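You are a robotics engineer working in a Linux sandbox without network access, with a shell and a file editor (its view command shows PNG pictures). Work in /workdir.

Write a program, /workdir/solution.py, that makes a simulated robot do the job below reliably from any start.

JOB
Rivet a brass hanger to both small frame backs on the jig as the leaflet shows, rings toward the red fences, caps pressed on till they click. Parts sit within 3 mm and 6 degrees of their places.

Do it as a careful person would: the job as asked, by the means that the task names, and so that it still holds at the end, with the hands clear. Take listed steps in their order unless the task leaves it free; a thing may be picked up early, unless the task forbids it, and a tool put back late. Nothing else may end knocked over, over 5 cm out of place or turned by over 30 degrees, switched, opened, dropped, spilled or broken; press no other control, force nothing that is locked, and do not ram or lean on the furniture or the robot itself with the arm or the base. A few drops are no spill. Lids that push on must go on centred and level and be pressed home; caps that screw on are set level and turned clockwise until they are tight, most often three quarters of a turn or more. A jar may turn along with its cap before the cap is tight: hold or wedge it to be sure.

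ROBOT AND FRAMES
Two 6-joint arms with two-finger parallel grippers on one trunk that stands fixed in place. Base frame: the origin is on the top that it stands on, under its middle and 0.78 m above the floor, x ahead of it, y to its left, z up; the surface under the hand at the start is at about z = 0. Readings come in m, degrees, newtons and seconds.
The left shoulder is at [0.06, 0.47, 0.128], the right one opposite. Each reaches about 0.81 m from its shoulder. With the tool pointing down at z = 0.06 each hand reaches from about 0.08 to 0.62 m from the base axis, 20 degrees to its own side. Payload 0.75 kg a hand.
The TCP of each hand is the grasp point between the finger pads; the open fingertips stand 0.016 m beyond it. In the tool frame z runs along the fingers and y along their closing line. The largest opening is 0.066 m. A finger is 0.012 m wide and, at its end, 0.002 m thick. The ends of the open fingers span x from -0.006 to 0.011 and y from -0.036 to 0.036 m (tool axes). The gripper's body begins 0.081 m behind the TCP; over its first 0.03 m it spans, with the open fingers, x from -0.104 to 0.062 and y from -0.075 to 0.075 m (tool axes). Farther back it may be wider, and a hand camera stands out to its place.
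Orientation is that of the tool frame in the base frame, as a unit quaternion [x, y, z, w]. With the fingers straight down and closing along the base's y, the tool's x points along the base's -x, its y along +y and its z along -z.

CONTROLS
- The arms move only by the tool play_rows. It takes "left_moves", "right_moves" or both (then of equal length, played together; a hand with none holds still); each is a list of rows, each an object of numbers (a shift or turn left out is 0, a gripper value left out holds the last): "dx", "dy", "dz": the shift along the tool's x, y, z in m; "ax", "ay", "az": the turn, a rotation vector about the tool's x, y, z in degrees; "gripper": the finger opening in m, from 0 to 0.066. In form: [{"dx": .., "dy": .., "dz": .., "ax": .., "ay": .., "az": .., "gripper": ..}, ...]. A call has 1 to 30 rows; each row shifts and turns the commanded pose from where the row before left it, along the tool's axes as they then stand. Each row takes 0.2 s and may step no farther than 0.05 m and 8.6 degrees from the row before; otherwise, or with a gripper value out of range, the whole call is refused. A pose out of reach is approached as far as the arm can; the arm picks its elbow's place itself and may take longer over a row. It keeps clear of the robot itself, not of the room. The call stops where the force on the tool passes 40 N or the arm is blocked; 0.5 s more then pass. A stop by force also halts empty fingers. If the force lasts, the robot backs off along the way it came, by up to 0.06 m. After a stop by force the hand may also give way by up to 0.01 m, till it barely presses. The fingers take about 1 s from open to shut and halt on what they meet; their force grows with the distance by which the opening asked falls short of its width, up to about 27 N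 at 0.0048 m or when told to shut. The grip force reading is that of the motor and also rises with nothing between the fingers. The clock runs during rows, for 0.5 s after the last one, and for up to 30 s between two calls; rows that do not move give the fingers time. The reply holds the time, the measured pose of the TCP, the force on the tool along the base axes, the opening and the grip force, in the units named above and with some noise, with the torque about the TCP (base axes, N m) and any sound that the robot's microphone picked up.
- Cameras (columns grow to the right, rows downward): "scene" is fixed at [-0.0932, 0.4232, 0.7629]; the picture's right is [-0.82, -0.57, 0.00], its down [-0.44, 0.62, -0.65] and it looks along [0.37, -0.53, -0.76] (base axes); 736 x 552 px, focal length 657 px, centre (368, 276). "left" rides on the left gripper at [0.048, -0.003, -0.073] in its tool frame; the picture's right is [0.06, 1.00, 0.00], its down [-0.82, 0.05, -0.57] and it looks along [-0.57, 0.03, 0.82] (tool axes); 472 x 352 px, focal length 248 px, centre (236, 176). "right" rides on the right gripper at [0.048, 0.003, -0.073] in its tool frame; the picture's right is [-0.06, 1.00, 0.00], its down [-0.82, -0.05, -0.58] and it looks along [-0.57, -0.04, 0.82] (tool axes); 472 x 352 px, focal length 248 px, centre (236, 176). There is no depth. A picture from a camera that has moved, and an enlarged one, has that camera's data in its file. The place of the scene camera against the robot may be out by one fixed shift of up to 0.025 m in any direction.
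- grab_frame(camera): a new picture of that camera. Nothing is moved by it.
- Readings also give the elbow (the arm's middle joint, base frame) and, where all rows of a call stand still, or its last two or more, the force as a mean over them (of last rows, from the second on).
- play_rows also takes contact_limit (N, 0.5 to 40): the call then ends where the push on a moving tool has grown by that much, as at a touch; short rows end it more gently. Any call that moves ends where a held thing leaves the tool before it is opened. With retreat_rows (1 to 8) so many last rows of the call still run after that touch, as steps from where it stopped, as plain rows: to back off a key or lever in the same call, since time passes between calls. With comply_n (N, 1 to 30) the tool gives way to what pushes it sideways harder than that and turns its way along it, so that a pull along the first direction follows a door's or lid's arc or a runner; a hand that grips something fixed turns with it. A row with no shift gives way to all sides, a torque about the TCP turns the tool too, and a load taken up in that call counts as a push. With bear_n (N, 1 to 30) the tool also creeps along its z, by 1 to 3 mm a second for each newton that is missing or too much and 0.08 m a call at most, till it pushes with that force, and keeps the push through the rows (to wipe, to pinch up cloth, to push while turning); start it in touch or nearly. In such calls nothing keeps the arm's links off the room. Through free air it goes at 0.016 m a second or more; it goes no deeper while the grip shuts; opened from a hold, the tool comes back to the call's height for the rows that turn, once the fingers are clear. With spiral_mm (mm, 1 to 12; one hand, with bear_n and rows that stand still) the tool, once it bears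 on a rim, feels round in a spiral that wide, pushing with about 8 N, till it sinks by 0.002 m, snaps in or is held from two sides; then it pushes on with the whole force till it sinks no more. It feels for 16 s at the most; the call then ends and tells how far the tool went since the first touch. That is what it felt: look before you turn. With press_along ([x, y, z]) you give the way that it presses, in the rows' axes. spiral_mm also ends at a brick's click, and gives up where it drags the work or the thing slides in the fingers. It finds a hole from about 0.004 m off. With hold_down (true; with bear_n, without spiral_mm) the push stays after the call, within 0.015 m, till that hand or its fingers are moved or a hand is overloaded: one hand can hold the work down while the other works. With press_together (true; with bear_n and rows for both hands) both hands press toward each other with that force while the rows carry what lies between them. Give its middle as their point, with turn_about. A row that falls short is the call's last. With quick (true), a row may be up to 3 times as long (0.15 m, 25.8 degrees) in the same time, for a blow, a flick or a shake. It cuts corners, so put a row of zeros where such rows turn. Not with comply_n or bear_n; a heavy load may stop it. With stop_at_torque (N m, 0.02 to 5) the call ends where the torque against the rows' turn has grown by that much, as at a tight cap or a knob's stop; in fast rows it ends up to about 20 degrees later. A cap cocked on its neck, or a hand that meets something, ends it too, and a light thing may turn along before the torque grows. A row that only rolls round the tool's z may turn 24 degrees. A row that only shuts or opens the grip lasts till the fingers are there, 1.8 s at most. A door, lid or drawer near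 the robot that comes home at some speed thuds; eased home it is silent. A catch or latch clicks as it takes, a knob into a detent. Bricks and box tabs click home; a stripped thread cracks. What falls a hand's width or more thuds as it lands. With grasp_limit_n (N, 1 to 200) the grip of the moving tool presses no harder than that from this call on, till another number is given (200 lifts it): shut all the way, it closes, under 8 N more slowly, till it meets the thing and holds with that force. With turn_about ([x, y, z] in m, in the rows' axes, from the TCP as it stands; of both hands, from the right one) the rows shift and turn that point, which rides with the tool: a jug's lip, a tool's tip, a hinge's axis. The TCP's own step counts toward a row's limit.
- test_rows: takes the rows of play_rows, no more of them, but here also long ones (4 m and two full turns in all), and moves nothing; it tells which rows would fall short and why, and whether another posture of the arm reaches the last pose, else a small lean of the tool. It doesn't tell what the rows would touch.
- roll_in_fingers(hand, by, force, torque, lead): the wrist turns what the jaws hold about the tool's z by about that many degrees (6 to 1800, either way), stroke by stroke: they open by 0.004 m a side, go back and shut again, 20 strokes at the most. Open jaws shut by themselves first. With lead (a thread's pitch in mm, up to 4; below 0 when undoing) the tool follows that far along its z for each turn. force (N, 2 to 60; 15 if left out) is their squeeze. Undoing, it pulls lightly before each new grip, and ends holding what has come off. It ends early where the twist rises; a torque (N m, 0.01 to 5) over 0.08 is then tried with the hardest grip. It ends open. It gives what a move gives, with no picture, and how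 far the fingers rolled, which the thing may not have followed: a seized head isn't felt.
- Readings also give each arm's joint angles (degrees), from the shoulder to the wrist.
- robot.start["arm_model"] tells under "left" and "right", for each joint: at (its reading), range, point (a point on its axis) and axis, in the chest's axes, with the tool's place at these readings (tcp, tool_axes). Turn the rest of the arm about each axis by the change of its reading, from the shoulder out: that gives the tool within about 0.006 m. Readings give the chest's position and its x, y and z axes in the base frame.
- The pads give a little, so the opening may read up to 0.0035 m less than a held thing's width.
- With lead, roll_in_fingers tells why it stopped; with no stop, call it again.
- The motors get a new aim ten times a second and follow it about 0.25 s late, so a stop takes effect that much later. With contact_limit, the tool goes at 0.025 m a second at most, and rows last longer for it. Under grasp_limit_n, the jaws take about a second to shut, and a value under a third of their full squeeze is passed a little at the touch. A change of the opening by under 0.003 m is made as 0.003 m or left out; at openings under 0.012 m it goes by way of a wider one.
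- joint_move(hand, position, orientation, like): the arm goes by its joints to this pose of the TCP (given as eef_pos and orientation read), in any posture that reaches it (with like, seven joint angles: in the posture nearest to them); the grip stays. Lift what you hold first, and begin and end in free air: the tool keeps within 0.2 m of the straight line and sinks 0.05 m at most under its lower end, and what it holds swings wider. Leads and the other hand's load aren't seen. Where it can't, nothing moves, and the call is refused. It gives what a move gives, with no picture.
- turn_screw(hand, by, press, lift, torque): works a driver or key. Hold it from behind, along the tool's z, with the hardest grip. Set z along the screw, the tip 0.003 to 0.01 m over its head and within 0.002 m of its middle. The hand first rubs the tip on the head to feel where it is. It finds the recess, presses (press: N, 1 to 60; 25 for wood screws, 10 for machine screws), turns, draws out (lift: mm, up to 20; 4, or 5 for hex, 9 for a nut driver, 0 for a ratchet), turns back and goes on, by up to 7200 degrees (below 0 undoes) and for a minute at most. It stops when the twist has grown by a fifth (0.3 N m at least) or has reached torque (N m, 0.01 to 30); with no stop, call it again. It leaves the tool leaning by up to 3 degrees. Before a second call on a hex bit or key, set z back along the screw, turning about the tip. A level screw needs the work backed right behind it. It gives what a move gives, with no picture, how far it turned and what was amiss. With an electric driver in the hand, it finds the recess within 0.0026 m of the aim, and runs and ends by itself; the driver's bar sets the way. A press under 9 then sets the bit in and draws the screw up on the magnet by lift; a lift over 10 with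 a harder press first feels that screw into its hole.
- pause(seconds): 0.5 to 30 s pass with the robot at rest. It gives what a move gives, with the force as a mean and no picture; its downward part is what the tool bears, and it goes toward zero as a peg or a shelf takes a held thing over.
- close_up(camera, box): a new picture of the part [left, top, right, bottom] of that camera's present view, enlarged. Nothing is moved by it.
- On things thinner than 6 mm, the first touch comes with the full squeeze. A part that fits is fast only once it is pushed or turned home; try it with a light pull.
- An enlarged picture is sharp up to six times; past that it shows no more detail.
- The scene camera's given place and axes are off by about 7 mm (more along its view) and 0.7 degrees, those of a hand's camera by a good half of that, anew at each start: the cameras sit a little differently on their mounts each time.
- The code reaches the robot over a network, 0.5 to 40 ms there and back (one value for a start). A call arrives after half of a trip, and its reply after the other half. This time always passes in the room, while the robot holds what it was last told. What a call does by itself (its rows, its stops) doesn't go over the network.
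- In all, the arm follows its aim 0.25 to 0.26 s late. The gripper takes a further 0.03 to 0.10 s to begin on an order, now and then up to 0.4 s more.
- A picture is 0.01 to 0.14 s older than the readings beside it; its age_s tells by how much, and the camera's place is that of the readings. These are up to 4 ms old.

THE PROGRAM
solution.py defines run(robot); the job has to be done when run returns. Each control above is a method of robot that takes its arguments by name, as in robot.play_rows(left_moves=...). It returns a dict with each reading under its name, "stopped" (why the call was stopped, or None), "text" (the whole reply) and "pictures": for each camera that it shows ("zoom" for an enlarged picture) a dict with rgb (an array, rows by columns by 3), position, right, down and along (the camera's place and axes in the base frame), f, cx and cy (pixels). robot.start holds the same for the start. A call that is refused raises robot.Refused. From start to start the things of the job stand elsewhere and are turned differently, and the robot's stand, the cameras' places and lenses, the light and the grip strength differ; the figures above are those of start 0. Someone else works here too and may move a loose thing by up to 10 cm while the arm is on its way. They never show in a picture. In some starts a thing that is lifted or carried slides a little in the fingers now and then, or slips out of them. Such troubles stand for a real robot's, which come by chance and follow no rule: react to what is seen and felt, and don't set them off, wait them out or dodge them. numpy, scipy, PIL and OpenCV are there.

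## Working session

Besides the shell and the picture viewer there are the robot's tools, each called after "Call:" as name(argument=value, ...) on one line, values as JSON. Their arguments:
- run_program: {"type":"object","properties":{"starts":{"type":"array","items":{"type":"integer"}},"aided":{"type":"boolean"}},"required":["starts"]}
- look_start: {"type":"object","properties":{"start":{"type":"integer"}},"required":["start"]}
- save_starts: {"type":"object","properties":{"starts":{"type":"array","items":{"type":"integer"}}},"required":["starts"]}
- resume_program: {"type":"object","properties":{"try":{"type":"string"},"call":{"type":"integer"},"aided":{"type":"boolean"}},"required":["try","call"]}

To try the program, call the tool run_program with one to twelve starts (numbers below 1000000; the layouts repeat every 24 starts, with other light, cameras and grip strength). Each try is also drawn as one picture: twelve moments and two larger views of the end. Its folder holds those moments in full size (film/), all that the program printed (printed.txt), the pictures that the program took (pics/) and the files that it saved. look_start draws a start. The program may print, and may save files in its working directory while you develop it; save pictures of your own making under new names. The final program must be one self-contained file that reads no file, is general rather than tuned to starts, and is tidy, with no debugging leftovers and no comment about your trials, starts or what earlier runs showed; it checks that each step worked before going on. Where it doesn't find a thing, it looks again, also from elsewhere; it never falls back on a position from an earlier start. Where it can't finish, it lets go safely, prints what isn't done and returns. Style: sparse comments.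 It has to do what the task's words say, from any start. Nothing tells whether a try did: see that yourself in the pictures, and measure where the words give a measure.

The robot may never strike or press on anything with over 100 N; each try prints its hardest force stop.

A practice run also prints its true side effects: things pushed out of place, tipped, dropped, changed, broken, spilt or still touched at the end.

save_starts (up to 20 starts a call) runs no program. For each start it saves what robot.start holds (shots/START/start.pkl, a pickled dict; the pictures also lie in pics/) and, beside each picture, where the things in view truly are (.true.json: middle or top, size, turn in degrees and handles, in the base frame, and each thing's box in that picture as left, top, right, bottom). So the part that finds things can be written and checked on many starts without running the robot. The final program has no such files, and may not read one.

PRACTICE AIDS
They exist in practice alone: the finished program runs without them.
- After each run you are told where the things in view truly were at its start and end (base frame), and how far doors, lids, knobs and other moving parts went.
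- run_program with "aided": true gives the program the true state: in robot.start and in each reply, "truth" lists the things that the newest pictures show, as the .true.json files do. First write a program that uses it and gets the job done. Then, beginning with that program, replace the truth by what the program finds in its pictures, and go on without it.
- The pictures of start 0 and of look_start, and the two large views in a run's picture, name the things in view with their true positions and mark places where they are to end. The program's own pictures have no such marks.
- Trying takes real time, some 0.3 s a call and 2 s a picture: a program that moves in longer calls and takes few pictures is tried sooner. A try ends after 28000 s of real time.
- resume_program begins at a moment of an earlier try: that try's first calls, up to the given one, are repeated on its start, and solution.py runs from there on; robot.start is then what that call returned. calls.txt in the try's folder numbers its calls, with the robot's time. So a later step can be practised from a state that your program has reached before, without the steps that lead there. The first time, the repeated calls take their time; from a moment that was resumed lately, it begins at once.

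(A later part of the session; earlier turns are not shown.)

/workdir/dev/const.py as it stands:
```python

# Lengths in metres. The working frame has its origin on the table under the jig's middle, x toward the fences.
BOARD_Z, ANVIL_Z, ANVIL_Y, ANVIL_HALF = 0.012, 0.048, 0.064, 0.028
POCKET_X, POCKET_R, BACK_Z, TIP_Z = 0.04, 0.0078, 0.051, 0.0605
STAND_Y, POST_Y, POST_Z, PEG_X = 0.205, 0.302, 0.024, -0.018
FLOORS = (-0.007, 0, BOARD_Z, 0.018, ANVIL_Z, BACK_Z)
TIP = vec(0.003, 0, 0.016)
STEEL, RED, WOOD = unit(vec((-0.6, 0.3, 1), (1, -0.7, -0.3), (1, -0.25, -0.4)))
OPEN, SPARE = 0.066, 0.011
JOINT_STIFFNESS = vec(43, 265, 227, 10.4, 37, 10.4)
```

Call:
run_program(starts=[0,3,7,11,17,20], aided=true)

```text
start 0: the program ran to its end; ended at 877 s after 571 calls; force stops 0; side effects: none; picture: runs/022_start0/film.png
truly, at the start (base frame, m): press rivet middle [0.117, 0.177, 0.005], turned 89.0 degrees; small frame back middle [0.285, 0.145, 0.05], turned -90.0 degrees; brass hanger middle [0.284, 0.242, 0.027], turned -90.0 degrees; press rivet middle [0.184, -0.428, 0.005], turned 1.0 degrees; small frame back middle [0.285, -0.265, 0.05], turned 90.0 degrees; brass hanger middle [0.283, -0.362, 0.027], turned -90.0 degrees; rivet cap middle [0.355, 0.085, 0.017], turned -70.0 degrees; rivet cap middle [0.384, -0.259, 0.017], turned 86.0 degrees; riveting jig middle [0.285, -0.06, 0.035], turned -90.0 degrees; riveting board middle [0.285, -0.06, 0.024], turned -90.0 degrees; riveting leaflet middle [0.54, -0.16, 0.133], turned -90.0 degrees; mortar crumb middle [0.437, 0.209, -0.004], turned -90.0 degrees; rubber stamp middle [0.21, 0.34, 0.039], turned -75.0 degrees; tile shard middle [0.391, 0.403, -0.004], turned -90.0 degrees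; mortar lump middle [0.445, 0.409, -0.002], turned -90.0 degrees; tile shard middle [0.512, 0.117, -0.004], turned -90.0 degrees
truly, at the end (base frame, m): small frame back middle [0.284, 0.003, 0.05], turned -89.0 degrees; brass hanger middle [0.341, 0.004, 0.054], turned -91.0 degrees; press rivet middle [0.325, -0.124, 0.053], turned -169.0 degrees; small frame back middle [0.284, -0.264, 0.05], turned -89.0 degrees; brass hanger middle [0.283, -0.362, 0.027], turned -90.0 degrees; rivet cap middle [0.324, 0.004, 0.058], turned -39.0 degrees; rubber stamp middle [0.21, 0.34, 0.039], turned -75.0 degrees; tile shard middle [0.391, 0.403, -0.004], turned -90.0 degrees; wooden caddy middle [0.48, -0.523, 0.033], turned -66.0 degrees; picture hanger ring middle [0.506, -0.457, 0.02], turned to 26.2 degrees (shut 0.0, open 100.0); picture hanger middle [0.519, -0.46, 0.017], turned -90.0 degrees; picture hanger middle [0.525, -0.48, 0.01], turned -138.0 degrees; wood offcut middle [0.501, -0.564, 0.014], turned -78.0 degrees; mortar crumb middle [0.437, 0.209, -0.004], turned -90.0 degrees; pencil stub middle [0.537, -0.582, 0.01], turned 119.0 degrees; riveting leaflet middle [0.54, -0.16, 0.133], turned -90.0 degrees
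truly, parts that move: picture hanger ring turns from 0 (shut) to 100 (open) degrees: 26.2 at the start, 26.2 to 26.2 on the way, 26.2 at the end
the end of the frame back is out of reach
the end of the frame back is out of reach
the end of the frame back is out of reach
the end of the frame back is out of reach
the end of the frame back is out of reach
the end of the frame back is out of reach
Not done on the right: frame back on the rivet, hanger on the rivet, cap on the rivet, cap pressed home.

start 3: the program ran to its end; ended at 858 s after 501 calls; force stops 0; side effects: none; picture: runs/022_start3/film.png
truly, at the start (base frame, m): press rivet middle [0.176, 0.218, 0.019], turned 78.0 degrees; small frame back middle [0.285, 0.145, 0.05], turned -90.0 degrees; brass hanger middle [0.284, 0.242, 0.027], turned -90.0 degrees; press rivet middle [0.208, -0.418, 0.007], turned -84.0 degrees; small frame back middle [0.285, -0.265, 0.05], turned 90.0 degrees; brass hanger middle [0.284, -0.362, 0.027], turned -90.0 degrees; rivet cap middle [0.454, 0.124, 0.0], turned 76.0 degrees; rivet cap middle [0.403, -0.273, 0.017], turned 106.0 degrees; riveting jig middle [0.285, -0.06, 0.035], turned -90.0 degrees; riveting board middle [0.285, -0.06, 0.024], turned -90.0 degrees; rubber stamp middle [0.21, 0.34, 0.039], turned -75.0 degrees; mortar crumb middle [0.437, 0.209, -0.004], turned -90.0 degrees; tile shard middle [0.391, 0.403, -0.004], turned -90.0 degrees; riveting leaflet middle [0.54, -0.16, 0.133], turned -90.0 degrees; tile shard middle [0.512, 0.118, -0.004], turned -90.0 degrees; mortar lump middle [0.397, 0.474, 0.004], turned -90.0 degrees
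truly, at the end (base frame, m): small frame back middle [0.284, 0.003, 0.05], turned -89.0 degrees; brass hanger middle [0.341, 0.004, 0.054], turned -90.0 degrees; small frame back middle [0.285, -0.123, 0.05], turned -90.0 degrees; brass hanger middle [0.343, -0.124, 0.054], turned -90.0 degrees; rivet cap middle [0.324, 0.004, 0.058], turned 68.0 degrees; rivet cap middle [0.326, -0.123, 0.058], turned 121.0 degrees; rubber stamp middle [0.21, 0.34, 0.039], turned -75.0 degrees; tile shard middle [0.391, 0.403, -0.004], turned -90.0 degrees; wooden caddy middle [0.48, -0.523, 0.033], turned -65.0 degrees; picture hanger middle [0.519, -0.459, 0.017], turned -90.0 degrees; picture hanger middle [0.525, -0.48, 0.01], turned -138.0 degrees; mortar crumb middle [0.437, 0.209, -0.004], turned -90.0 degrees; pencil stub middle [0.538, -0.582, 0.01], turned 119.0 degrees; riveting leaflet middle [0.54, -0.16, 0.133], turned -90.0 degrees; riveting jig middle [0.285, -0.06, 0.035], turned -90.0 degrees; riveting board middle [0.285, -0.06, 0.024], turned -90.0 degrees
the end of the frame back is out of reach

start 7: the program ran to its end; ended at 856 s after 503 calls; force stops 0; side effects: none; picture: runs/022_start7/film.png
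truly, at the start (base frame, m): press rivet middle [0.197, 0.021, 0.019], turned 74.0 degrees; small frame back middle [0.335, 0.145, 0.05], turned -90.0 degrees; brass hanger middle [0.334, 0.242, 0.027], turned -90.0 degrees; press rivet middle [0.201, -0.099, 0.019], turned -51.0 degrees; small frame back middle [0.335, -0.265, 0.05], turned 90.0 degrees; brass hanger middle [0.333, -0.362, 0.027], turned -90.0 degrees; rivet cap middle [0.484, 0.087, 0.005], turned -95.0 degrees; rivet cap middle [0.405, -0.208, 0.017], turned 82.0 degrees; riveting jig middle [0.335, -0.06, 0.035], turned -90.0 degrees; riveting board middle [0.335, -0.06, 0.024], turned -90.0 degrees; riveting leaflet middle [0.59, -0.16, 0.133], turned -90.0 degrees; rubber stamp middle [0.26, 0.34, 0.039], turned -75.0 degrees; mortar crumb middle [0.487, 0.209, -0.004], turned -90.0 degrees; tile shard middle [0.562, 0.117, -0.004], turned -90.0 degrees; tile shard middle [0.441, 0.403, -0.004], turned -90.0 degrees; split rivet middle [0.468, -0.485, 0.012], turned -136.0 degrees
truly, at the end (base frame, m): small frame back middle [0.334, 0.003, 0.05], turned -89.0 degrees; brass hanger middle [0.391, 0.003, 0.054], turned -91.0 degrees; small frame back middle [0.334, -0.123, 0.05], turned -91.0 degrees; brass hanger middle [0.391, -0.125, 0.054], turned -91.0 degrees; rivet cap middle [0.374, 0.004, 0.058], turned -154.0 degrees; rivet cap middle [0.374, -0.124, 0.058], turned 35.0 degrees; rubber stamp middle [0.26, 0.34, 0.039], turned -75.0 degrees; ink pad middle [0.29, 0.49, 0.008], turned -90.0 degrees; tile shard middle [0.441, 0.403, -0.004], turned -90.0 degrees; mortar lump middle [0.447, 0.474, 0.004], turned -90.0 degrees; split rivet middle [0.464, -0.516, 0.014], turned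 -159.0 degrees; split rivet middle [0.475, -0.514, 0.012], turned 130.0 degrees; mortar lump middle [0.495, 0.409, -0.002], turned -90.0 degrees; wooden caddy middle [0.53, -0.523, 0.033], turned -66.0 degrees; picture hanger middle [0.535, -0.472, 0.012], turned -125.0 degrees; picture hanger ring middle [0.542, -0.461, 0.011], turned to -6.7 degrees (shut 0.0, open 100.0)
truly, parts that move: picture hanger ring turns from 0 (shut) to 100 (open) degrees: -6.7 at the start, -6.7 to -6.7 on the way, -6.7 at the end

start 11: the program ran to its end; ended at 1087 s after 557 calls; force stops 0; side effects: none; picture: runs/022_start11/film.png
truly, at the start (base frame, m): press rivet middle [0.154, 0.317, 0.005], turned 0.0 degrees; small frame back middle [0.285, 0.145, 0.05], turned -90.0 degrees; brass hanger middle [0.284, 0.242, 0.027], turned -90.0 degrees; press rivet middle [0.186, -0.269, 0.019], turned 96.0 degrees; small frame back middle [0.285, -0.265, 0.05], turned 90.0 degrees; brass hanger middle [0.284, -0.362, 0.027], turned -90.0 degrees; rivet cap middle [0.44, 0.263, -0.002], turned 116.0 degrees; rivet cap middle [0.351, -0.204, 0.017], turned -102.0 degrees; riveting jig middle [0.285, -0.06, 0.035], turned -90.0 degrees; riveting board middle [0.285, -0.06, 0.024], turned -90.0 degrees; riveting leaflet middle [0.54, -0.16, 0.133], turned -90.0 degrees; rubber stamp middle [0.21, 0.34, 0.039], turned -75.0 degrees; tile shard middle [0.512, 0.118, -0.004], turned -90.0 degrees; mortar crumb middle [0.437, 0.209, -0.004], turned -90.0 degrees; tile shard middle [0.391, 0.403, -0.004], turned -90.0 degrees; ink pad middle [0.24, 0.49, 0.008], turned -90.0 degrees
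truly, at the end (base frame, m): small frame back middle [0.284, 0.003, 0.05], turned -90.0 degrees; brass hanger middle [0.341, 0.003, 0.054], turned -91.0 degrees; small frame back middle [0.285, -0.123, 0.05], turned -90.0 degrees; brass hanger middle [0.342, -0.124, 0.054], turned -90.0 degrees; rivet cap middle [0.324, 0.004, 0.058], turned -74.0 degrees; rivet cap middle [0.325, -0.123, 0.058], turned -71.0 degrees; rubber stamp middle [0.21, 0.34, 0.039], turned -75.0 degrees; ink pad middle [0.24, 0.49, 0.008], turned -90.0 degrees; mortar lump middle [0.397, 0.474, 0.004], turned -90.0 degrees; split rivet middle [0.414, -0.516, 0.014], turned -159.0 degrees; wooden caddy middle [0.48, -0.523, 0.033], turned -65.0 degrees; mortar crumb middle [0.475, 0.502, -0.005], turned -90.0 degrees; picture hanger middle [0.519, -0.459, 0.017], turned -90.0 degrees; wire spool middle [0.459, -0.591, 0.015], turned -70.0 degrees; picture hanger middle [0.525, -0.48, 0.01], turned -138.0 degrees; wood offcut middle [0.501, -0.564, 0.014], turned -78.0 degrees

start 17: the program ran to its end; ended at 922 s after 529 calls; force stops 0; side effects: none; picture: runs/022_start17/film.png
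truly, at the start (base frame, m): press rivet middle [0.118, 0.06, 0.005], turned 4.0 degrees; small frame back middle [0.285, 0.145, 0.05], turned -90.0 degrees; brass hanger middle [0.284, 0.242, 0.027], turned -90.0 degrees; press rivet middle [0.173, -0.331, 0.019], turned -54.0 degrees; small frame back middle [0.285, -0.265, 0.05], turned 90.0 degrees; brass hanger middle [0.283, -0.362, 0.027], turned -90.0 degrees; rivet cap middle [0.357, 0.083, 0.017], turned 58.0 degrees; riveting jig middle [0.285, -0.06, 0.035], turned -90.0 degrees; riveting board middle [0.285, -0.06, 0.024], turned -90.0 degrees; riveting leaflet middle [0.54, -0.16, 0.133], turned -90.0 degrees; mortar crumb middle [0.437, 0.209, -0.004], turned -90.0 degrees; rubber stamp middle [0.21, 0.34, 0.039], turned -75.0 degrees; tile shard middle [0.512, 0.117, -0.004], turned -90.0 degrees; tile shard middle [0.391, 0.403, -0.004], turned -90.0 degrees; mortar lump middle [0.397, 0.474, 0.004], turned -90.0 degrees; ink pad middle [0.24, 0.49, 0.008], turned -90.0 degrees
truly, at the end (base frame, m): small frame back middle [0.284, 0.004, 0.05], turned -90.0 degrees; brass hanger middle [0.341, 0.004, 0.054], turned -90.0 degrees; small frame back middle [0.284, -0.123, 0.05], turned -90.0 degrees; brass hanger middle [0.341, -0.123, 0.054], turned -87.0 degrees; rivet cap middle [0.324, 0.005, 0.058], turned 89.0 degrees; rivet cap middle [0.324, -0.124, 0.058], turned -99.0 degrees; rubber stamp middle [0.21, 0.34, 0.039], turned -75.0 degrees; tile shard middle [0.391, 0.403, -0.004], turned -90.0 degrees; wooden caddy middle [0.48, -0.523, 0.033], turned -66.0 degrees; picture hanger middle [0.519, -0.46, 0.017], turned -90.0 degrees; wire spool middle [0.459, -0.592, 0.015], turned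 -70.0 degrees; mortar crumb middle [0.437, 0.209, -0.004], turned -90.0 degrees; wood offcut middle [0.501, -0.564, 0.014], turned -78.0 degrees; pencil stub middle [0.537, -0.582, 0.01], turned 119.0 degrees; riveting leaflet middle [0.54, -0.16, 0.133], turned -90.0 degrees; riveting jig middle [0.285, -0.059, 0.035], turned -90.0 degrees
the cap is no longer where it was

start 20: the program ran to its end; ended at 852 s after 461 calls; force stops 0; side effects: none; picture: runs/022_start20/film.png
truly, at the start (base frame, m): press rivet middle [0.159, 0.236, 0.019], turned 38.0 degrees; small frame back middle [0.285, 0.145, 0.05], turned -90.0 degrees; brass hanger middle [0.284, 0.242, 0.027], turned -90.0 degrees; press rivet middle [0.319, -0.417, 0.007], turned 61.0 degrees; small frame back middle [0.285, -0.265, 0.05], turned 90.0 degrees; brass hanger middle [0.283, -0.362, 0.027], turned -90.0 degrees; rivet cap middle [0.356, 0.308, 0.0], turned 1.0 degrees; rivet cap middle [0.413, -0.042, 0.017], turned 34.0 degrees; riveting jig middle [0.285, -0.06, 0.035], turned -90.0 degrees; riveting board middle [0.285, -0.06, 0.024], turned -90.0 degrees; mortar crumb middle [0.437, 0.209, -0.004], turned -90.0 degrees; tile shard middle [0.391, 0.403, -0.004], turned -90.0 degrees; rubber stamp middle [0.21, 0.34, 0.039], turned -75.0 degrees; mortar lump middle [0.397, 0.474, 0.004], turned -90.0 degrees; riveting leaflet middle [0.54, -0.16, 0.133], turned -90.0 degrees; mortar lump middle [0.538, 0.439, 0.011], turned -90.0 degrees
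truly, at the end (base frame, m): press rivet middle [0.156, 0.234, 0.019], turned 39.0 degrees; small frame back middle [0.285, 0.145, 0.05], turned -90.0 degrees; brass hanger middle [0.284, 0.242, 0.027], turned -90.0 degrees; small frame back middle [0.285, -0.124, 0.05], turned -89.0 degrees; brass hanger middle [0.342, -0.123, 0.054], turned -89.0 degrees; rivet cap middle [0.356, 0.308, 0.0], turned 1.0 degrees; rivet cap middle [0.325, -0.124, 0.058], turned -86.0 degrees; rubber stamp middle [0.21, 0.34, 0.039], turned -75.0 degrees; ink pad middle [0.24, 0.49, 0.008], turned -90.0 degrees; tile shard middle [0.391, 0.403, -0.004], turned -90.0 degrees; split rivet middle [0.407, -0.475, 0.012], turned -97.0 degrees; mortar lump middle [0.397, 0.474, 0.004], turned -90.0 degrees; split rivet middle [0.418, -0.485, 0.012], turned -136.0 degrees; split rivet middle [0.422, -0.497, 0.014], turned 159.0 degrees; split rivet middle [0.425, -0.514, 0.012], turned 130.0 degrees; split rivet middle [0.433, -0.515, 0.01], turned 146.0 degrees
truly, parts that move: picture hanger ring turns from 0 (shut) to 100 (open) degrees: 26.2 at the start, 26.2 to 26.2 on the way, 26.2 at the end
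the rivet is no longer where it was
the fingers missed the rivet
the fingers missed the rivet
the fingers missed the rivet
the fingers missed the rivet
the fingers missed the rivet
the fingers missed the rivet
Not done on the left: rivet in its pocket, frame back on the rivet, hanger on the rivet, cap on the rivet, cap pressed home.
```

```bash
cd /workdir; ls; ls dev tools; wc -l dev/*.py solution.py; cat tools/mk.sh tools/lg.sh tools/sub.py
```

```text
__pycache__
dev
pics
runs
shots
solution.py
start0
tools
dev:
arm.py
arm0.py
backs.py
base0.py
const.py
dbg.py
geo.py
job.py
plan.py
search.py
setup.py
shapes.py
small.py
vis.py
x1.py
x2.py
x3.py
x4.py
x5.py
x6.py
x7.py

tools:
ba.py
c.py
calfit.py
kin.py
lg.sh
lib.py
mk.sh
mock.py
mont.py
sub.py
truth.py
watch.py
   288 dev/arm.py
    44 dev/arm0.py
   174 dev/backs.py
    46 dev/base0.py
    10 dev/const.py
    62 dev/dbg.py
   125 dev/geo.py
   220 dev/job.py
   156 dev/plan.py
   101 dev/search.py
    50 dev/setup.py
   180 dev/shapes.py
   223 dev/small.py
   123 dev/vis.py
    37 dev/x1.py
    24 dev/x2.py
    31 dev/x3.py
    31 dev/x4.py
    57 dev/x5.py
    50 dev/x6.py
    17 dev/x7.py
  1712 solution.py
  3761 total
#!/bin/bash
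cd /workdir/dev; cat geo.py const.py dbg.py arm.py vis.py shapes.py plan.py setup.py small.py search.py backs.py job.py "$@" > ../solution.py; python3 -m py_compile ../solution.py
#!/bin/bash
r=$1; shift
for s in "$@"; do echo "== $s"; grep -v "sight \|resync\|offsets\|skip\|^  File\|^    \|^Traceback\|^$" /workdir/runs/${r}_start$s/log.txt | cut -c1-200; done
def sub(f,a,b):
    f='/workdir/dev/'+f; s=open(f).read(); assert s.count(a)==1,(f,a,s.count(a)); open(f,'w').write(s.replace(a,b))
def subdef(f,name,new):
    """replace a whole top-level def/class or method"""
    import ast
    p='/workdir/dev/'+f; s=open(p).read()
    ns=[n for n in ast.walk(ast.parse(s)) if isinstance(n,(ast.FunctionDef,ast.ClassDef)) and n.name==name]
    assert len(ns)==1,(f,name,len(ns))
    L=s.split('\n'); L[ns[0].lineno-1:ns[0].end_lineno]=new.strip('\n').split('\n'); open(p,'w').write('\n'.join(L))
```

```bash
cd /workdir; cat dev/geo.py dev/const.py dev/dbg.py dev/arm.py
```

```text
import copy
import itertools

import cv2
import numpy as np
from scipy.optimize import least_squares
from scipy.spatial.transform import Rotation

X, Y, Z = np.eye(3)


def vec(*a):
    return np.array(a, float)


def unit(v):
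    return v / np.linalg.norm(v, axis=-1, keepdims=True)


def rot(v):
    return Rotation.from_rotvec(v).as_matrix()


def turn(axis, degrees):
    return rot(np.radians(degrees) * np.asarray(axis, float))


def rotvec(R):
    return Rotation.from_matrix(R).as_rotvec()


def pose(R, p):
    T = np.eye(4)
    T[:3, :3], T[:3, 3] = R, p
    return T


def spot(*P):
    return pose(np.eye(3), P)


def inv(T):
    return pose(T[:3, :3].T, -T[:3, :3].T @ T[:3, 3])


def apply(T, P):
    return np.asarray(P) @ T[:3, :3].T + T[:3, 3]


def nudge(x):
    return pose(rot(x[3:6]), x[:3])


def box_points(lo, hi, step):
    axes = [np.linspace(a, b, 2 + int((b - a) / step)) for a, b in zip(lo, hi)]
    P = np.stack(np.meshgrid(*axes), -1).reshape(-1, 3)
    return P[np.any((P == lo) | (P == hi), 1)]


class View:
    """A picture with its camera pose T (camera to base frame)."""

    def __init__(self, picture):
        axes = np.column_stack([picture[k] for k in ("right", "down", "along")])
        u, _, vt = np.linalg.svd(axes)
        self.T = pose(u @ vt, picture["position"])
        self.f = picture["f"]
        self.c = vec(picture["cx"] - 0.5, picture["cy"] - 0.5)
        self.rgb = np.asarray(picture["rgb"], np.float32)
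        self.size, self.fingers = vec(*self.rgb.shape[1::-1]), []

    def pixel(self, C):
        return self.c + self.f * C[..., :2] / np.maximum(C[..., 2:], 1e-3)

    def project(self, P):
        return self.pixel(apply(inv(self.T), P))

    def ray(self, uv):
        d = (np.asarray(uv, float) - self.c) / self.f
        return np.concatenate([d, np.ones_like(d[..., :1])], -1) @ self.T[:3, :3].T

    def on_level(self, uv, z):
        d = self.ray(uv)
        return self.T[:3, 3] + d * (z - self.T[2, 3]) / d[..., 2:]

    def clear(self, margin):
        """1 where the picture is at least margin pixels away from the fingers."""
        mask = np.ones(self.rgb.shape[:2], np.uint8)
        for finger in self.fingers:
            hull = cv2.convexHull(np.clip(self.pixel(finger), -2e4, 2e4).round().astype(np.int32))
            cv2.fillConvexPoly(mask, hull, 0)
        return cv2.erode(mask, np.ones((2 * int(margin) + 3,) * 2, np.uint8)).astype(np.float32)

    def inside(self, uv, margin=2):
        return np.all((uv > margin) & (uv < self.size - 1 - margin), -1)


def sample(image, uv):
    flat = np.asarray(uv, np.float32).reshape(-1, 2)
    pad = -len(flat) % 1024
    grid = np.vstack([flat, np.zeros((pad, 2), np.float32)]).reshape(-1, 1024, 2)
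    out = cv2.remap(image, grid, None, cv2.INTER_LINEAR, borderMode=cv2.BORDER_REPLICATE)
    return out.reshape((-1,) + image.shape[2:])[:len(flat)].reshape(uv.shape[:-1] + image.shape[2:])


def edge(points, tangents, colour):
    """Rows of point, tangent and the way the colour changes toward the tangent's left (zero: any way)."""
    return np.hstack([points, np.broadcast_to(tangents, points.shape), np.broadcast_to(colour, points.shape)])


def segment(a, b, step=0.005, colour=0):
    a, b = np.asarray(a, float), np.asarray(b, float)
    n = max(2, int(np.linalg.norm(b - a) / step))
    return edge(a + (np.arange(n)[:, None] + 0.5) / n * (b - a), unit(b - a), colour)


def rectangle(x0, x1, y0, y1, z, step=0.005, colour=0):
    c = [(x0, y0, z), (x1, y0, z), (x1, y1, z), (x0, y1, z)]
    return np.vstack([segment(c[i], c[(i + 1) % 4], step, colour) for i in range(4)])


def circle(centre, radius, n=24, colour=0):
    a = np.arange(n) * 2 * np.pi / n
    out = np.column_stack([np.cos(a), np.sin(a), 0 * a])
    return edge(centre + radius * out, np.cross(Z, out), colour)

# Lengths in metres. The working frame has its origin on the table under the jig's middle, x toward the fences.
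BOARD_Z, ANVIL_Z, ANVIL_Y, ANVIL_HALF = 0.012, 0.048, 0.064, 0.028
POCKET_X, POCKET_R, BACK_Z, TIP_Z = 0.04, 0.0078, 0.051, 0.0605
STAND_Y, POST_Y, POST_Z, PEG_X = 0.205, 0.302, 0.024, -0.018
FLOORS = (-0.007, 0, BOARD_Z, 0.018, ANVIL_Z, BACK_Z)
TIP = vec(0.003, 0, 0.016)
STEEL, RED, WOOD = unit(vec((-0.6, 0.3, 1), (1, -0.7, -0.3), (1, -0.25, -0.4)))
OPEN, SPARE = 0.066, 0.011
JOINT_STIFFNESS = vec(43, 265, 227, 10.4, 37, 10.4)


import pickle, time, traceback
np.set_printoptions(precision=2, suppress=True, linewidth=200)
LOGFILE, RECORD = [], []
def log(*a):
    if not LOGFILE: LOGFILE.append(open('log.txt', 'w'))
    print(f"[{len(RECORD)}]", *a, file=LOGFILE[0], flush=True)


class Recorder:
    def __init__(self, robot):
        self.robot, self.start, self.Refused, self.truth = robot, robot.start, robot.Refused, robot.start.get("truth")
        self.file, self.seen = open("record.pkl", "wb"), {}
        pickle.dump(robot.start, self.file)

    def __getattr__(self, name):
        def call(**k):
            reply = getattr(self.robot, name)(**k)
            RECORD.append(name)
            light = dict(reply, pictures={n: dict(p, rgb=None) for n, p in (reply.get("pictures") or {}).items()})
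            pickle.dump((name, k, light), self.file); self.file.flush()
            self.truth = reply.get("truth") or self.truth
            for o in reply.get("truth") or []:
                self.seen = {k: v for k, v in self.seen.items() if k[0] != o["name"] or np.linalg.norm(np.subtract(k[1], o["centre"])) > 0.01}
                self.seen[o["name"], tuple(o["centre"])] = o
            if reply.get("stopped") or reply.get("heard"):
                log("REPLY", reply.get("stopped"), reply.get("heard"))
            return reply
        return call


def keep(name, thing):
    with open("kept.pkl", "ab") as f:
        pickle.dump((len(RECORD), name, thing), f)


def keep_view(name, view, extra=None):
    keep(name, (dict(vars(view), rgb=cv2.imencode('.png', view.rgb.astype(np.uint8))[1]), extra))


KNOWN = {}
def true_things(robot, *names):
    jig = np.array([o for o in robot.start["truth"] if o["name"] == "riveting jig"][0]["centre"]) * (1, 1, 0)
    for o in robot.start["truth"] * (not KNOWN) + robot.truth:
        KNOWN[o["name"], tuple(np.round(o["centre"], 2))] = o
    return [(o, np.array(o["centre"]) - jig) for o in KNOWN.values() if o["name"] in names]


SEEN = {}
def truth_near(robot, C):
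    if not robot.start.get("truth"):
        return ""
    jig = np.array([o for o in robot.start["truth"] if o["name"] == "riveting jig"][0]["centre"]) * (1, 1, 0)
    things = [(np.linalg.norm((np.array(o["centre"]) - jig - C)[:2]), o) for o in robot.seen.values() if o["name"] in ("press rivet", "rivet cap", "brass hanger")]
    d, o = min(things, key=lambda t: t[0], default=(1, None))
    return f"{o['name'].split()[1]} z{o['centre'][2] * 1e3:.0f} t{o['tilt']} d{d * 1e3:.0f}" if d < 0.015 else "-"


def diagnose(arm, view, shape, T):
    score, F = recognise(view, shape, [T], 0.003, FREE)
    return f"free {score:.2f} {gap(T, F)[:3] * 1e3} {np.degrees(gap(T, F)[3:]).round()} {truth_near(arm.robot, apply(T, shape.middle))} z{apply(T, shape.middle)[2] * 1e3:.0f}"


class Trouble(Exception):
    """A step did not work out."""


def gap(A, B):
    return np.concatenate([B[:3, 3] - A[:3, 3], rotvec(B[:3, :3] @ A[:3, :3].T)])


def between(A, B, step, swing):
    e = gap(A, B)
    n = int(max(1, np.ceil(np.linalg.norm(e[:3]) / step), np.ceil(np.linalg.norm(e[3:]) / swing)))
    return [pose(rot(t * e[3:]) @ A[:3, :3], A[:3, 3] + t * e[:3]) for t in np.arange(1, n + 1) / n]


def shifted(T, d):
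    return pose(T[:3, :3], T[:3, 3] + d)


def tip_at(R, P, point=TIP):
    return pose(R, P - R @ point)


def facing(yaw, lean=0.0, roll=0.0):
    """Tool axes: down, leaning by so many degrees toward the heading yaw, rolled about the fingers."""
    return turn(Z, yaw) @ turn(Y, 180 - lean) @ turn(Z, roll)


class Kinematics:
    def __init__(self, start, side):
        model = start["arm_model"][side]
        self.used = [i for i, (lo, hi) in enumerate(model["range"]) if hi > lo]
        chest = pose(np.eye(3), start["chest position"])
        self.at = np.radians(model["at"])[self.used]
        self.limits = np.radians(model["range"])[self.used]
        self.axes = unit(np.array(model["axis"])[self.used])
        self.points = apply(chest, np.array(model["point"])[self.used])
        u, _, vt = np.linalg.svd(np.array(model["tool_axes"]).T)
        self.tool = chest @ pose(u @ vt, model["tcp"])
        self.skew = np.array([np.cross(np.eye(3), a) for a in self.axes])

    def chain(self, q):
        R, p, axes, points = np.eye(3), np.zeros(3), [], []
        for a, c, K, d in zip(self.axes, self.points, self.skew, q - self.at):
            axes.append(R @ a)
            points.append(R @ c + p)
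            R = R @ (np.eye(3) + np.sin(d) * K + (1 - np.cos(d)) * K @ K)
            p = points[-1] - R @ c
        return np.array(axes), np.array(points), pose(R, p) @ self.tool

    def forward(self, q):
        return self.chain(q)[2]

    def jacobian(self, q):
        axes, points, T = self.chain(q)
        return np.vstack([np.cross(axes, T[:3, 3] - points).T, axes.T]), T

    def inverse(self, T, q):
        for _ in range(40):
            J, now = self.jacobian(q)
            e = gap(now, T)
            if np.abs(e).max() < 1e-6:
                return q
            step = np.linalg.solve(J.T @ J + 1e-6 * np.eye(6), J.T @ e)
            q = q + step * min(1, 0.4 / np.abs(step).max())
        return None

    def allows(self, q, margin=0.05):
        return bool(np.all((q > self.limits[:, 0] + margin) & (q < self.limits[:, 1] - margin)))


class Arm:
    """One arm, in the frame of the jig. Its joints stick, so commands lead by a learnt dead band."""

    def __init__(self, robot, side):
        self.robot, self.side = robot, side
        self.sign = 1 if side == "left" else -1
        self.kin = Kinematics(robot.start, side)
        self.base = self.stand = np.eye(4)
        self.pair, self.held, self.clicks = [self], None, 0
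        self.offsets, self.errors, self.sightings = np.zeros(6), np.zeros(18), []
        self.read(robot.start)
        self.aim = self.kin.forward(self.q)
        self.lens = View(robot.start["pictures"][side])
        self.mount = self.given_mount = inv(self.aim) @ self.lens.T
        self.band = np.radians([0.1, 0.5, 0.25, 0.1, 0.1, 0.1])
        self.doubt = np.array([np.diag(np.radians([0.3, b]) ** 2) for b in (0.05, 0.2, 0.1, 0.05, 0.05, 0.05)])

    def read(self, reply):
        get = lambda name: reply[f"{self.side}_{name}"]
        q = np.radians(get("joint angles"))[self.kin.used]
        J, T = self.kin.jacobian(q)
        e = gap(T, pose(Rotation.from_quat(get("orientation")).as_matrix(), get("eef_pos")))
        weight = vec(15, 15, 15, 1, 1, 1)
        A = np.vstack([J * weight[:, None], np.eye(6)])
        self.q = q + np.linalg.lstsq(A, np.r_[e * weight, np.zeros(6)], rcond=None)[0]
        self.force = np.array(reply.get(f"{self.side}_mean force", get("force")))
        self.width = get("gripper_width")
        self.clicks += any(sound in str(reply.get("heard")) for sound in ("snap", "click"))

    def play(self, rows, **options):
        """Both arms take in the reply, for an idle arm creeps too."""
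        reply = self.robot.play_rows(**{f"{self.side}_moves": rows}, **options)
        for arm in self.pair:
            arm.read(reply)
        return reply

    def tool(self, q=None):
        return self.base @ self.kin.forward((self.q if q is None else q) + self.offsets)

    def solve(self, T, near=None):
        q = self.kin.inverse(inv(self.base) @ T, (self.q if near is None else near) + self.offsets)
        return q - self.offsets if q is not None and self.kin.allows(q - self.offsets) else None

    def posture(self, T):
        """The joint angles for a pose, with the elbow up and the wrist bent away from its dead centre."""
        local = inv(self.base) @ T
        wrist = apply(local, (0, 0, -0.2)) - self.kin.points[0]
        heading = -self.sign * np.arctan2(wrist[1], wrist[0])
        for roll in (0, 1.5, -1.5):
            q = self.kin.inverse(local, vec(heading, 0.1, 1.4, roll, 1.4, 0))
            if q is not None:
                q = (q + np.pi) % (2 * np.pi) - np.pi
                if q[4] < 0:
                    q[3:] = q[3] - np.copysign(np.pi, q[3]), -q[4], q[5] - np.copysign(np.pi, q[5])
                if self.kin.allows(q - self.offsets, 0.09) and q[4] > 0.25:
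                    return q - self.offsets
        return None

    def rise(self, q, by):
        path = [q]
        for P in between(self.tool(q), shifted(self.tool(q), by * Z), 0.02, 1) if by > 0 else []:
            q = self.solve(P, q)
            if q is None or q[4] < 0.15:
                break
            path.append(q)
        return path

    def rows(self, poses):
        steps = [inv(A) @ B for A, B in zip([self.aim] + poses, poses)]
        values = [np.r_[D[:3, 3], np.degrees(rotvec(D[:3, :3]))].round(8).tolist() for D in steps]
        return [dict(zip(("dx", "dy", "dz", "ax", "ay", "az"), row)) for row in values]

    def can(self, path, onward):
        """Whether the robot itself would let the arm run through these joint positions, with leeway at the onward ones."""
        leeway = [shifted(self.kin.forward(q), 0.006 * (d - Z / 2)) for q in onward for d in (X, Y, -X, -Y)]
        poses = [self.kin.forward(q) for q in path[::-1][::1 + len(path) // (30 - len(leeway))][::-1]] + leeway
        text = self.robot.test_rows(**{f"{self.side}_moves": self.rows(poses)})["text"]
        keep("can", text)
        return "every row is in reach" in text

    def send(self, aims, grip=None):
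        """Play joint aims; gives why the arm stopped short, if it did."""
        poses = [self.aim]
        for q in aims:
            poses += between(poses[-1], self.kin.forward(q), 0.048, 0.145)
        for i in range(1, len(poses), 30):
            rows = self.rows(poses[i:i + 30])
            if grip is not None:
                rows[0]["gripper"] = float(grip)
            reply = self.play(rows)
            self.aim = poses[i:i + 30][-1]
            stop = reply["stopped"] or "out of reach" * ("out of reach" in reply["text"])
            if stop:
                self.aim = self.kin.forward(self.q)
                self.doubt[:, 0, 0] += np.radians(1) ** 2
                return stop
        return None

    def follow(self, path, grip=None, free=True):
        """Run through joint positions; free says that nothing is touched, so the miss is all friction."""
        start = last = self.q
        before = ([start] + path)[-2]
        if np.abs(path[-1] - before).max() > 0.03:
            path = path[:-1] + [before + t * (path[-1] - before) for t in (0.6, 0.9, 1)]
        aims, way = [], np.zeros(6)
        for q in path:
            moving = np.abs(q - last) > 1e-4
            way = np.where(moving, np.sign(q - last), way)
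            last = np.where(moving, q, last)
            aims.append(q + way * self.band)
        stop = self.send(aims + [aims[-1]] * 3, grip)
        if stop:
            raise Trouble(f"the {self.side} arm was stopped: {stop}")
        if free:
            self.learn(start, path[-1], way)

    def learn(self, start, goal, way):
        """Share the miss between the dead band and an error in the pose taken to be commanded."""
        miss, drift = goal - self.q, np.zeros(6)
        keep("learn", (self.side, start, goal, self.q, way, self.band.copy()))
        if np.abs(miss).max() > 0.015:
            log("resync", self.side, np.degrees(miss))
            self.doubt[:, 0, 0] += miss ** 2
        self.doubt[:, 0, 0] += (0.01 * np.linalg.norm(goal - start)) ** 2 + np.radians(0.05) ** 2
        self.doubt[:, 1, 1] += np.radians(0.005) ** 2
        for j in np.flatnonzero(way):
            h = vec(1, way[j])
            gain = self.doubt[j] @ h / (h @ self.doubt[j] @ h + np.radians(0.08) ** 2)
            drift[j] = gain[0] * miss[j]
            self.band[j] = np.clip(self.band[j] + gain[1] * miss[j], 0, 0.03)
            self.doubt[j] -= np.outer(gain, h @ self.doubt[j])
        self.aim = self.kin.forward(self.kin.inverse(self.aim, goal) - drift)

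    def line(self, T, step=0.03, start=None):
        q = self.q if start is None else start
        path = []
        for P in between(self.tool(q), T, step, 4 * step + 0.01):
            q = self.solve(P, q)
            if q is None:
                raise Trouble(f"the {self.side} arm cannot reach")
            path.append(q)
        return path

    def move(self, T, step=0.03, grip=None, free=True):
        self.follow(self.line(T, step), grip, free)

    def poise(self, T, point, above, within, sway=2):
        """Hover with a point of the tool right over where T has it; gives the joints as a function of that height.

        Small steps and reversals stick, so each try is a hop along a slope on which every joint keeps moving.
        """
        goal, P = self.line(T)[-1], apply(T, point)
        joints = lambda axis, h: self.solve(tip_at(turn(axis, sway * h / 0.008) @ T[:3, :3], P + h * Z, point), goal)
        ends = [(joints(axis, 0.008), joints(axis, -0.008)) for axis in unit(box_points(-np.ones(3), np.ones(3), 1.1))]
        curves = [((a - b) / 0.016, (a + b - 2 * goal) / 2 / 0.008 ** 2) for a, b in ends if a is not None and b is not None]
        if not curves:
            raise Trouble(f"the {self.side} arm cannot reach")
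        slope, bend = max(curves, key=lambda c: np.min(np.abs(c[0] / self.band.clip(0.002))[:5]))
        at = lambda height: goal + height * slope + height ** 2 * bend
        for k in range(12):
            self.follow([at(above + 0.007)] * 2 + [at(above)])
            miss = apply(self.tool(), point) - P - above * Z
            if np.linalg.norm(miss * (1, 1, 0.5)) < within * (1 + k / 10):
                break
        log("poise", k, miss * 1e3, "elbow", round(np.degrees(goal[2])))
        return at

    def press(self, point, force):
        """Bear straight down with a point of the tool: each soft joint is led by its share of the load."""
        J, T = self.kin.jacobian(self.q)
        down = -force * inv(self.base)[:3, 2]
        lead = J.T @ np.r_[down, np.cross(T[:3, :3] @ point, down)] / JOINT_STIFFNESS
        return self.send([self.q + lead] * 4)

    def grip(self, width, limit=200):
        self.play([{"gripper": float(width)}, {}, {}], grasp_limit_n=limit)
        return self.width

    def view(self, picture):
        view = View(picture)
        view.T = self.tool() @ self.mount
        view.fingers = np.split(apply(inv(self.mount), finger_points(self.width)), 2)
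        return view

    def look(self):
        return self.view(self.robot.grab_frame(camera=self.side)["pictures"][self.side])

    def zoom(self, P, radius):
        """An enlarged picture round a point."""
        C = apply(inv(self.tool() @ self.mount), P)
        size = self.lens.size
        half = np.clip(radius * self.lens.f / C[2], size[1] / 12, size[1] / 2) * size / size[1]
        middle = np.clip(self.lens.pixel(C), half, size - half)
        return self.enlarge(np.r_[middle - half, middle + half])

    def enlarge(self, box):
        box = np.round(box).astype(int).tolist()
        return self.view(self.robot.close_up(camera=self.side, box=box)["pictures"]["zoom"])

    def calibrate(self, camera, information):
        """Add one sighting of the camera's true pose and refit joint offsets, mount and stand."""
        floor = np.diag(vec(2e-4, 2e-4, 2e-4, 1e-3, 1e-3, 1e-3) ** 2)
        weight = np.linalg.cholesky(np.linalg.inv(np.linalg.inv(information) + floor)).T
        self.sightings.append((self.q, camera, weight))
        spread = np.r_[0.01, 0.01, 0.01, 0.05, 0.05, 0.05, [0.004] * 3, [0.007] * 3, 0.02, 0.02, 0.003, 0.01, 0.01, 0.03]

        def misfit(x):
            self.offsets, self.mount, self.base = x[:6], self.given_mount @ nudge(x[6:12]), self.stand @ nudge(x[12:])
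            out = [x / spread]
            for q, seen, w in self.sightings:
                D = inv(seen) @ self.tool(q) @ self.mount
                out.append(w @ np.r_[D[:3, 3], rotvec(D[:3, :3])])
            return np.concatenate(out)

        self.errors = least_squares(misfit, self.errors, loss="soft_l1", f_scale=2, x_scale=spread).x
        return np.linalg.norm(misfit(self.errors)[-6:])
```

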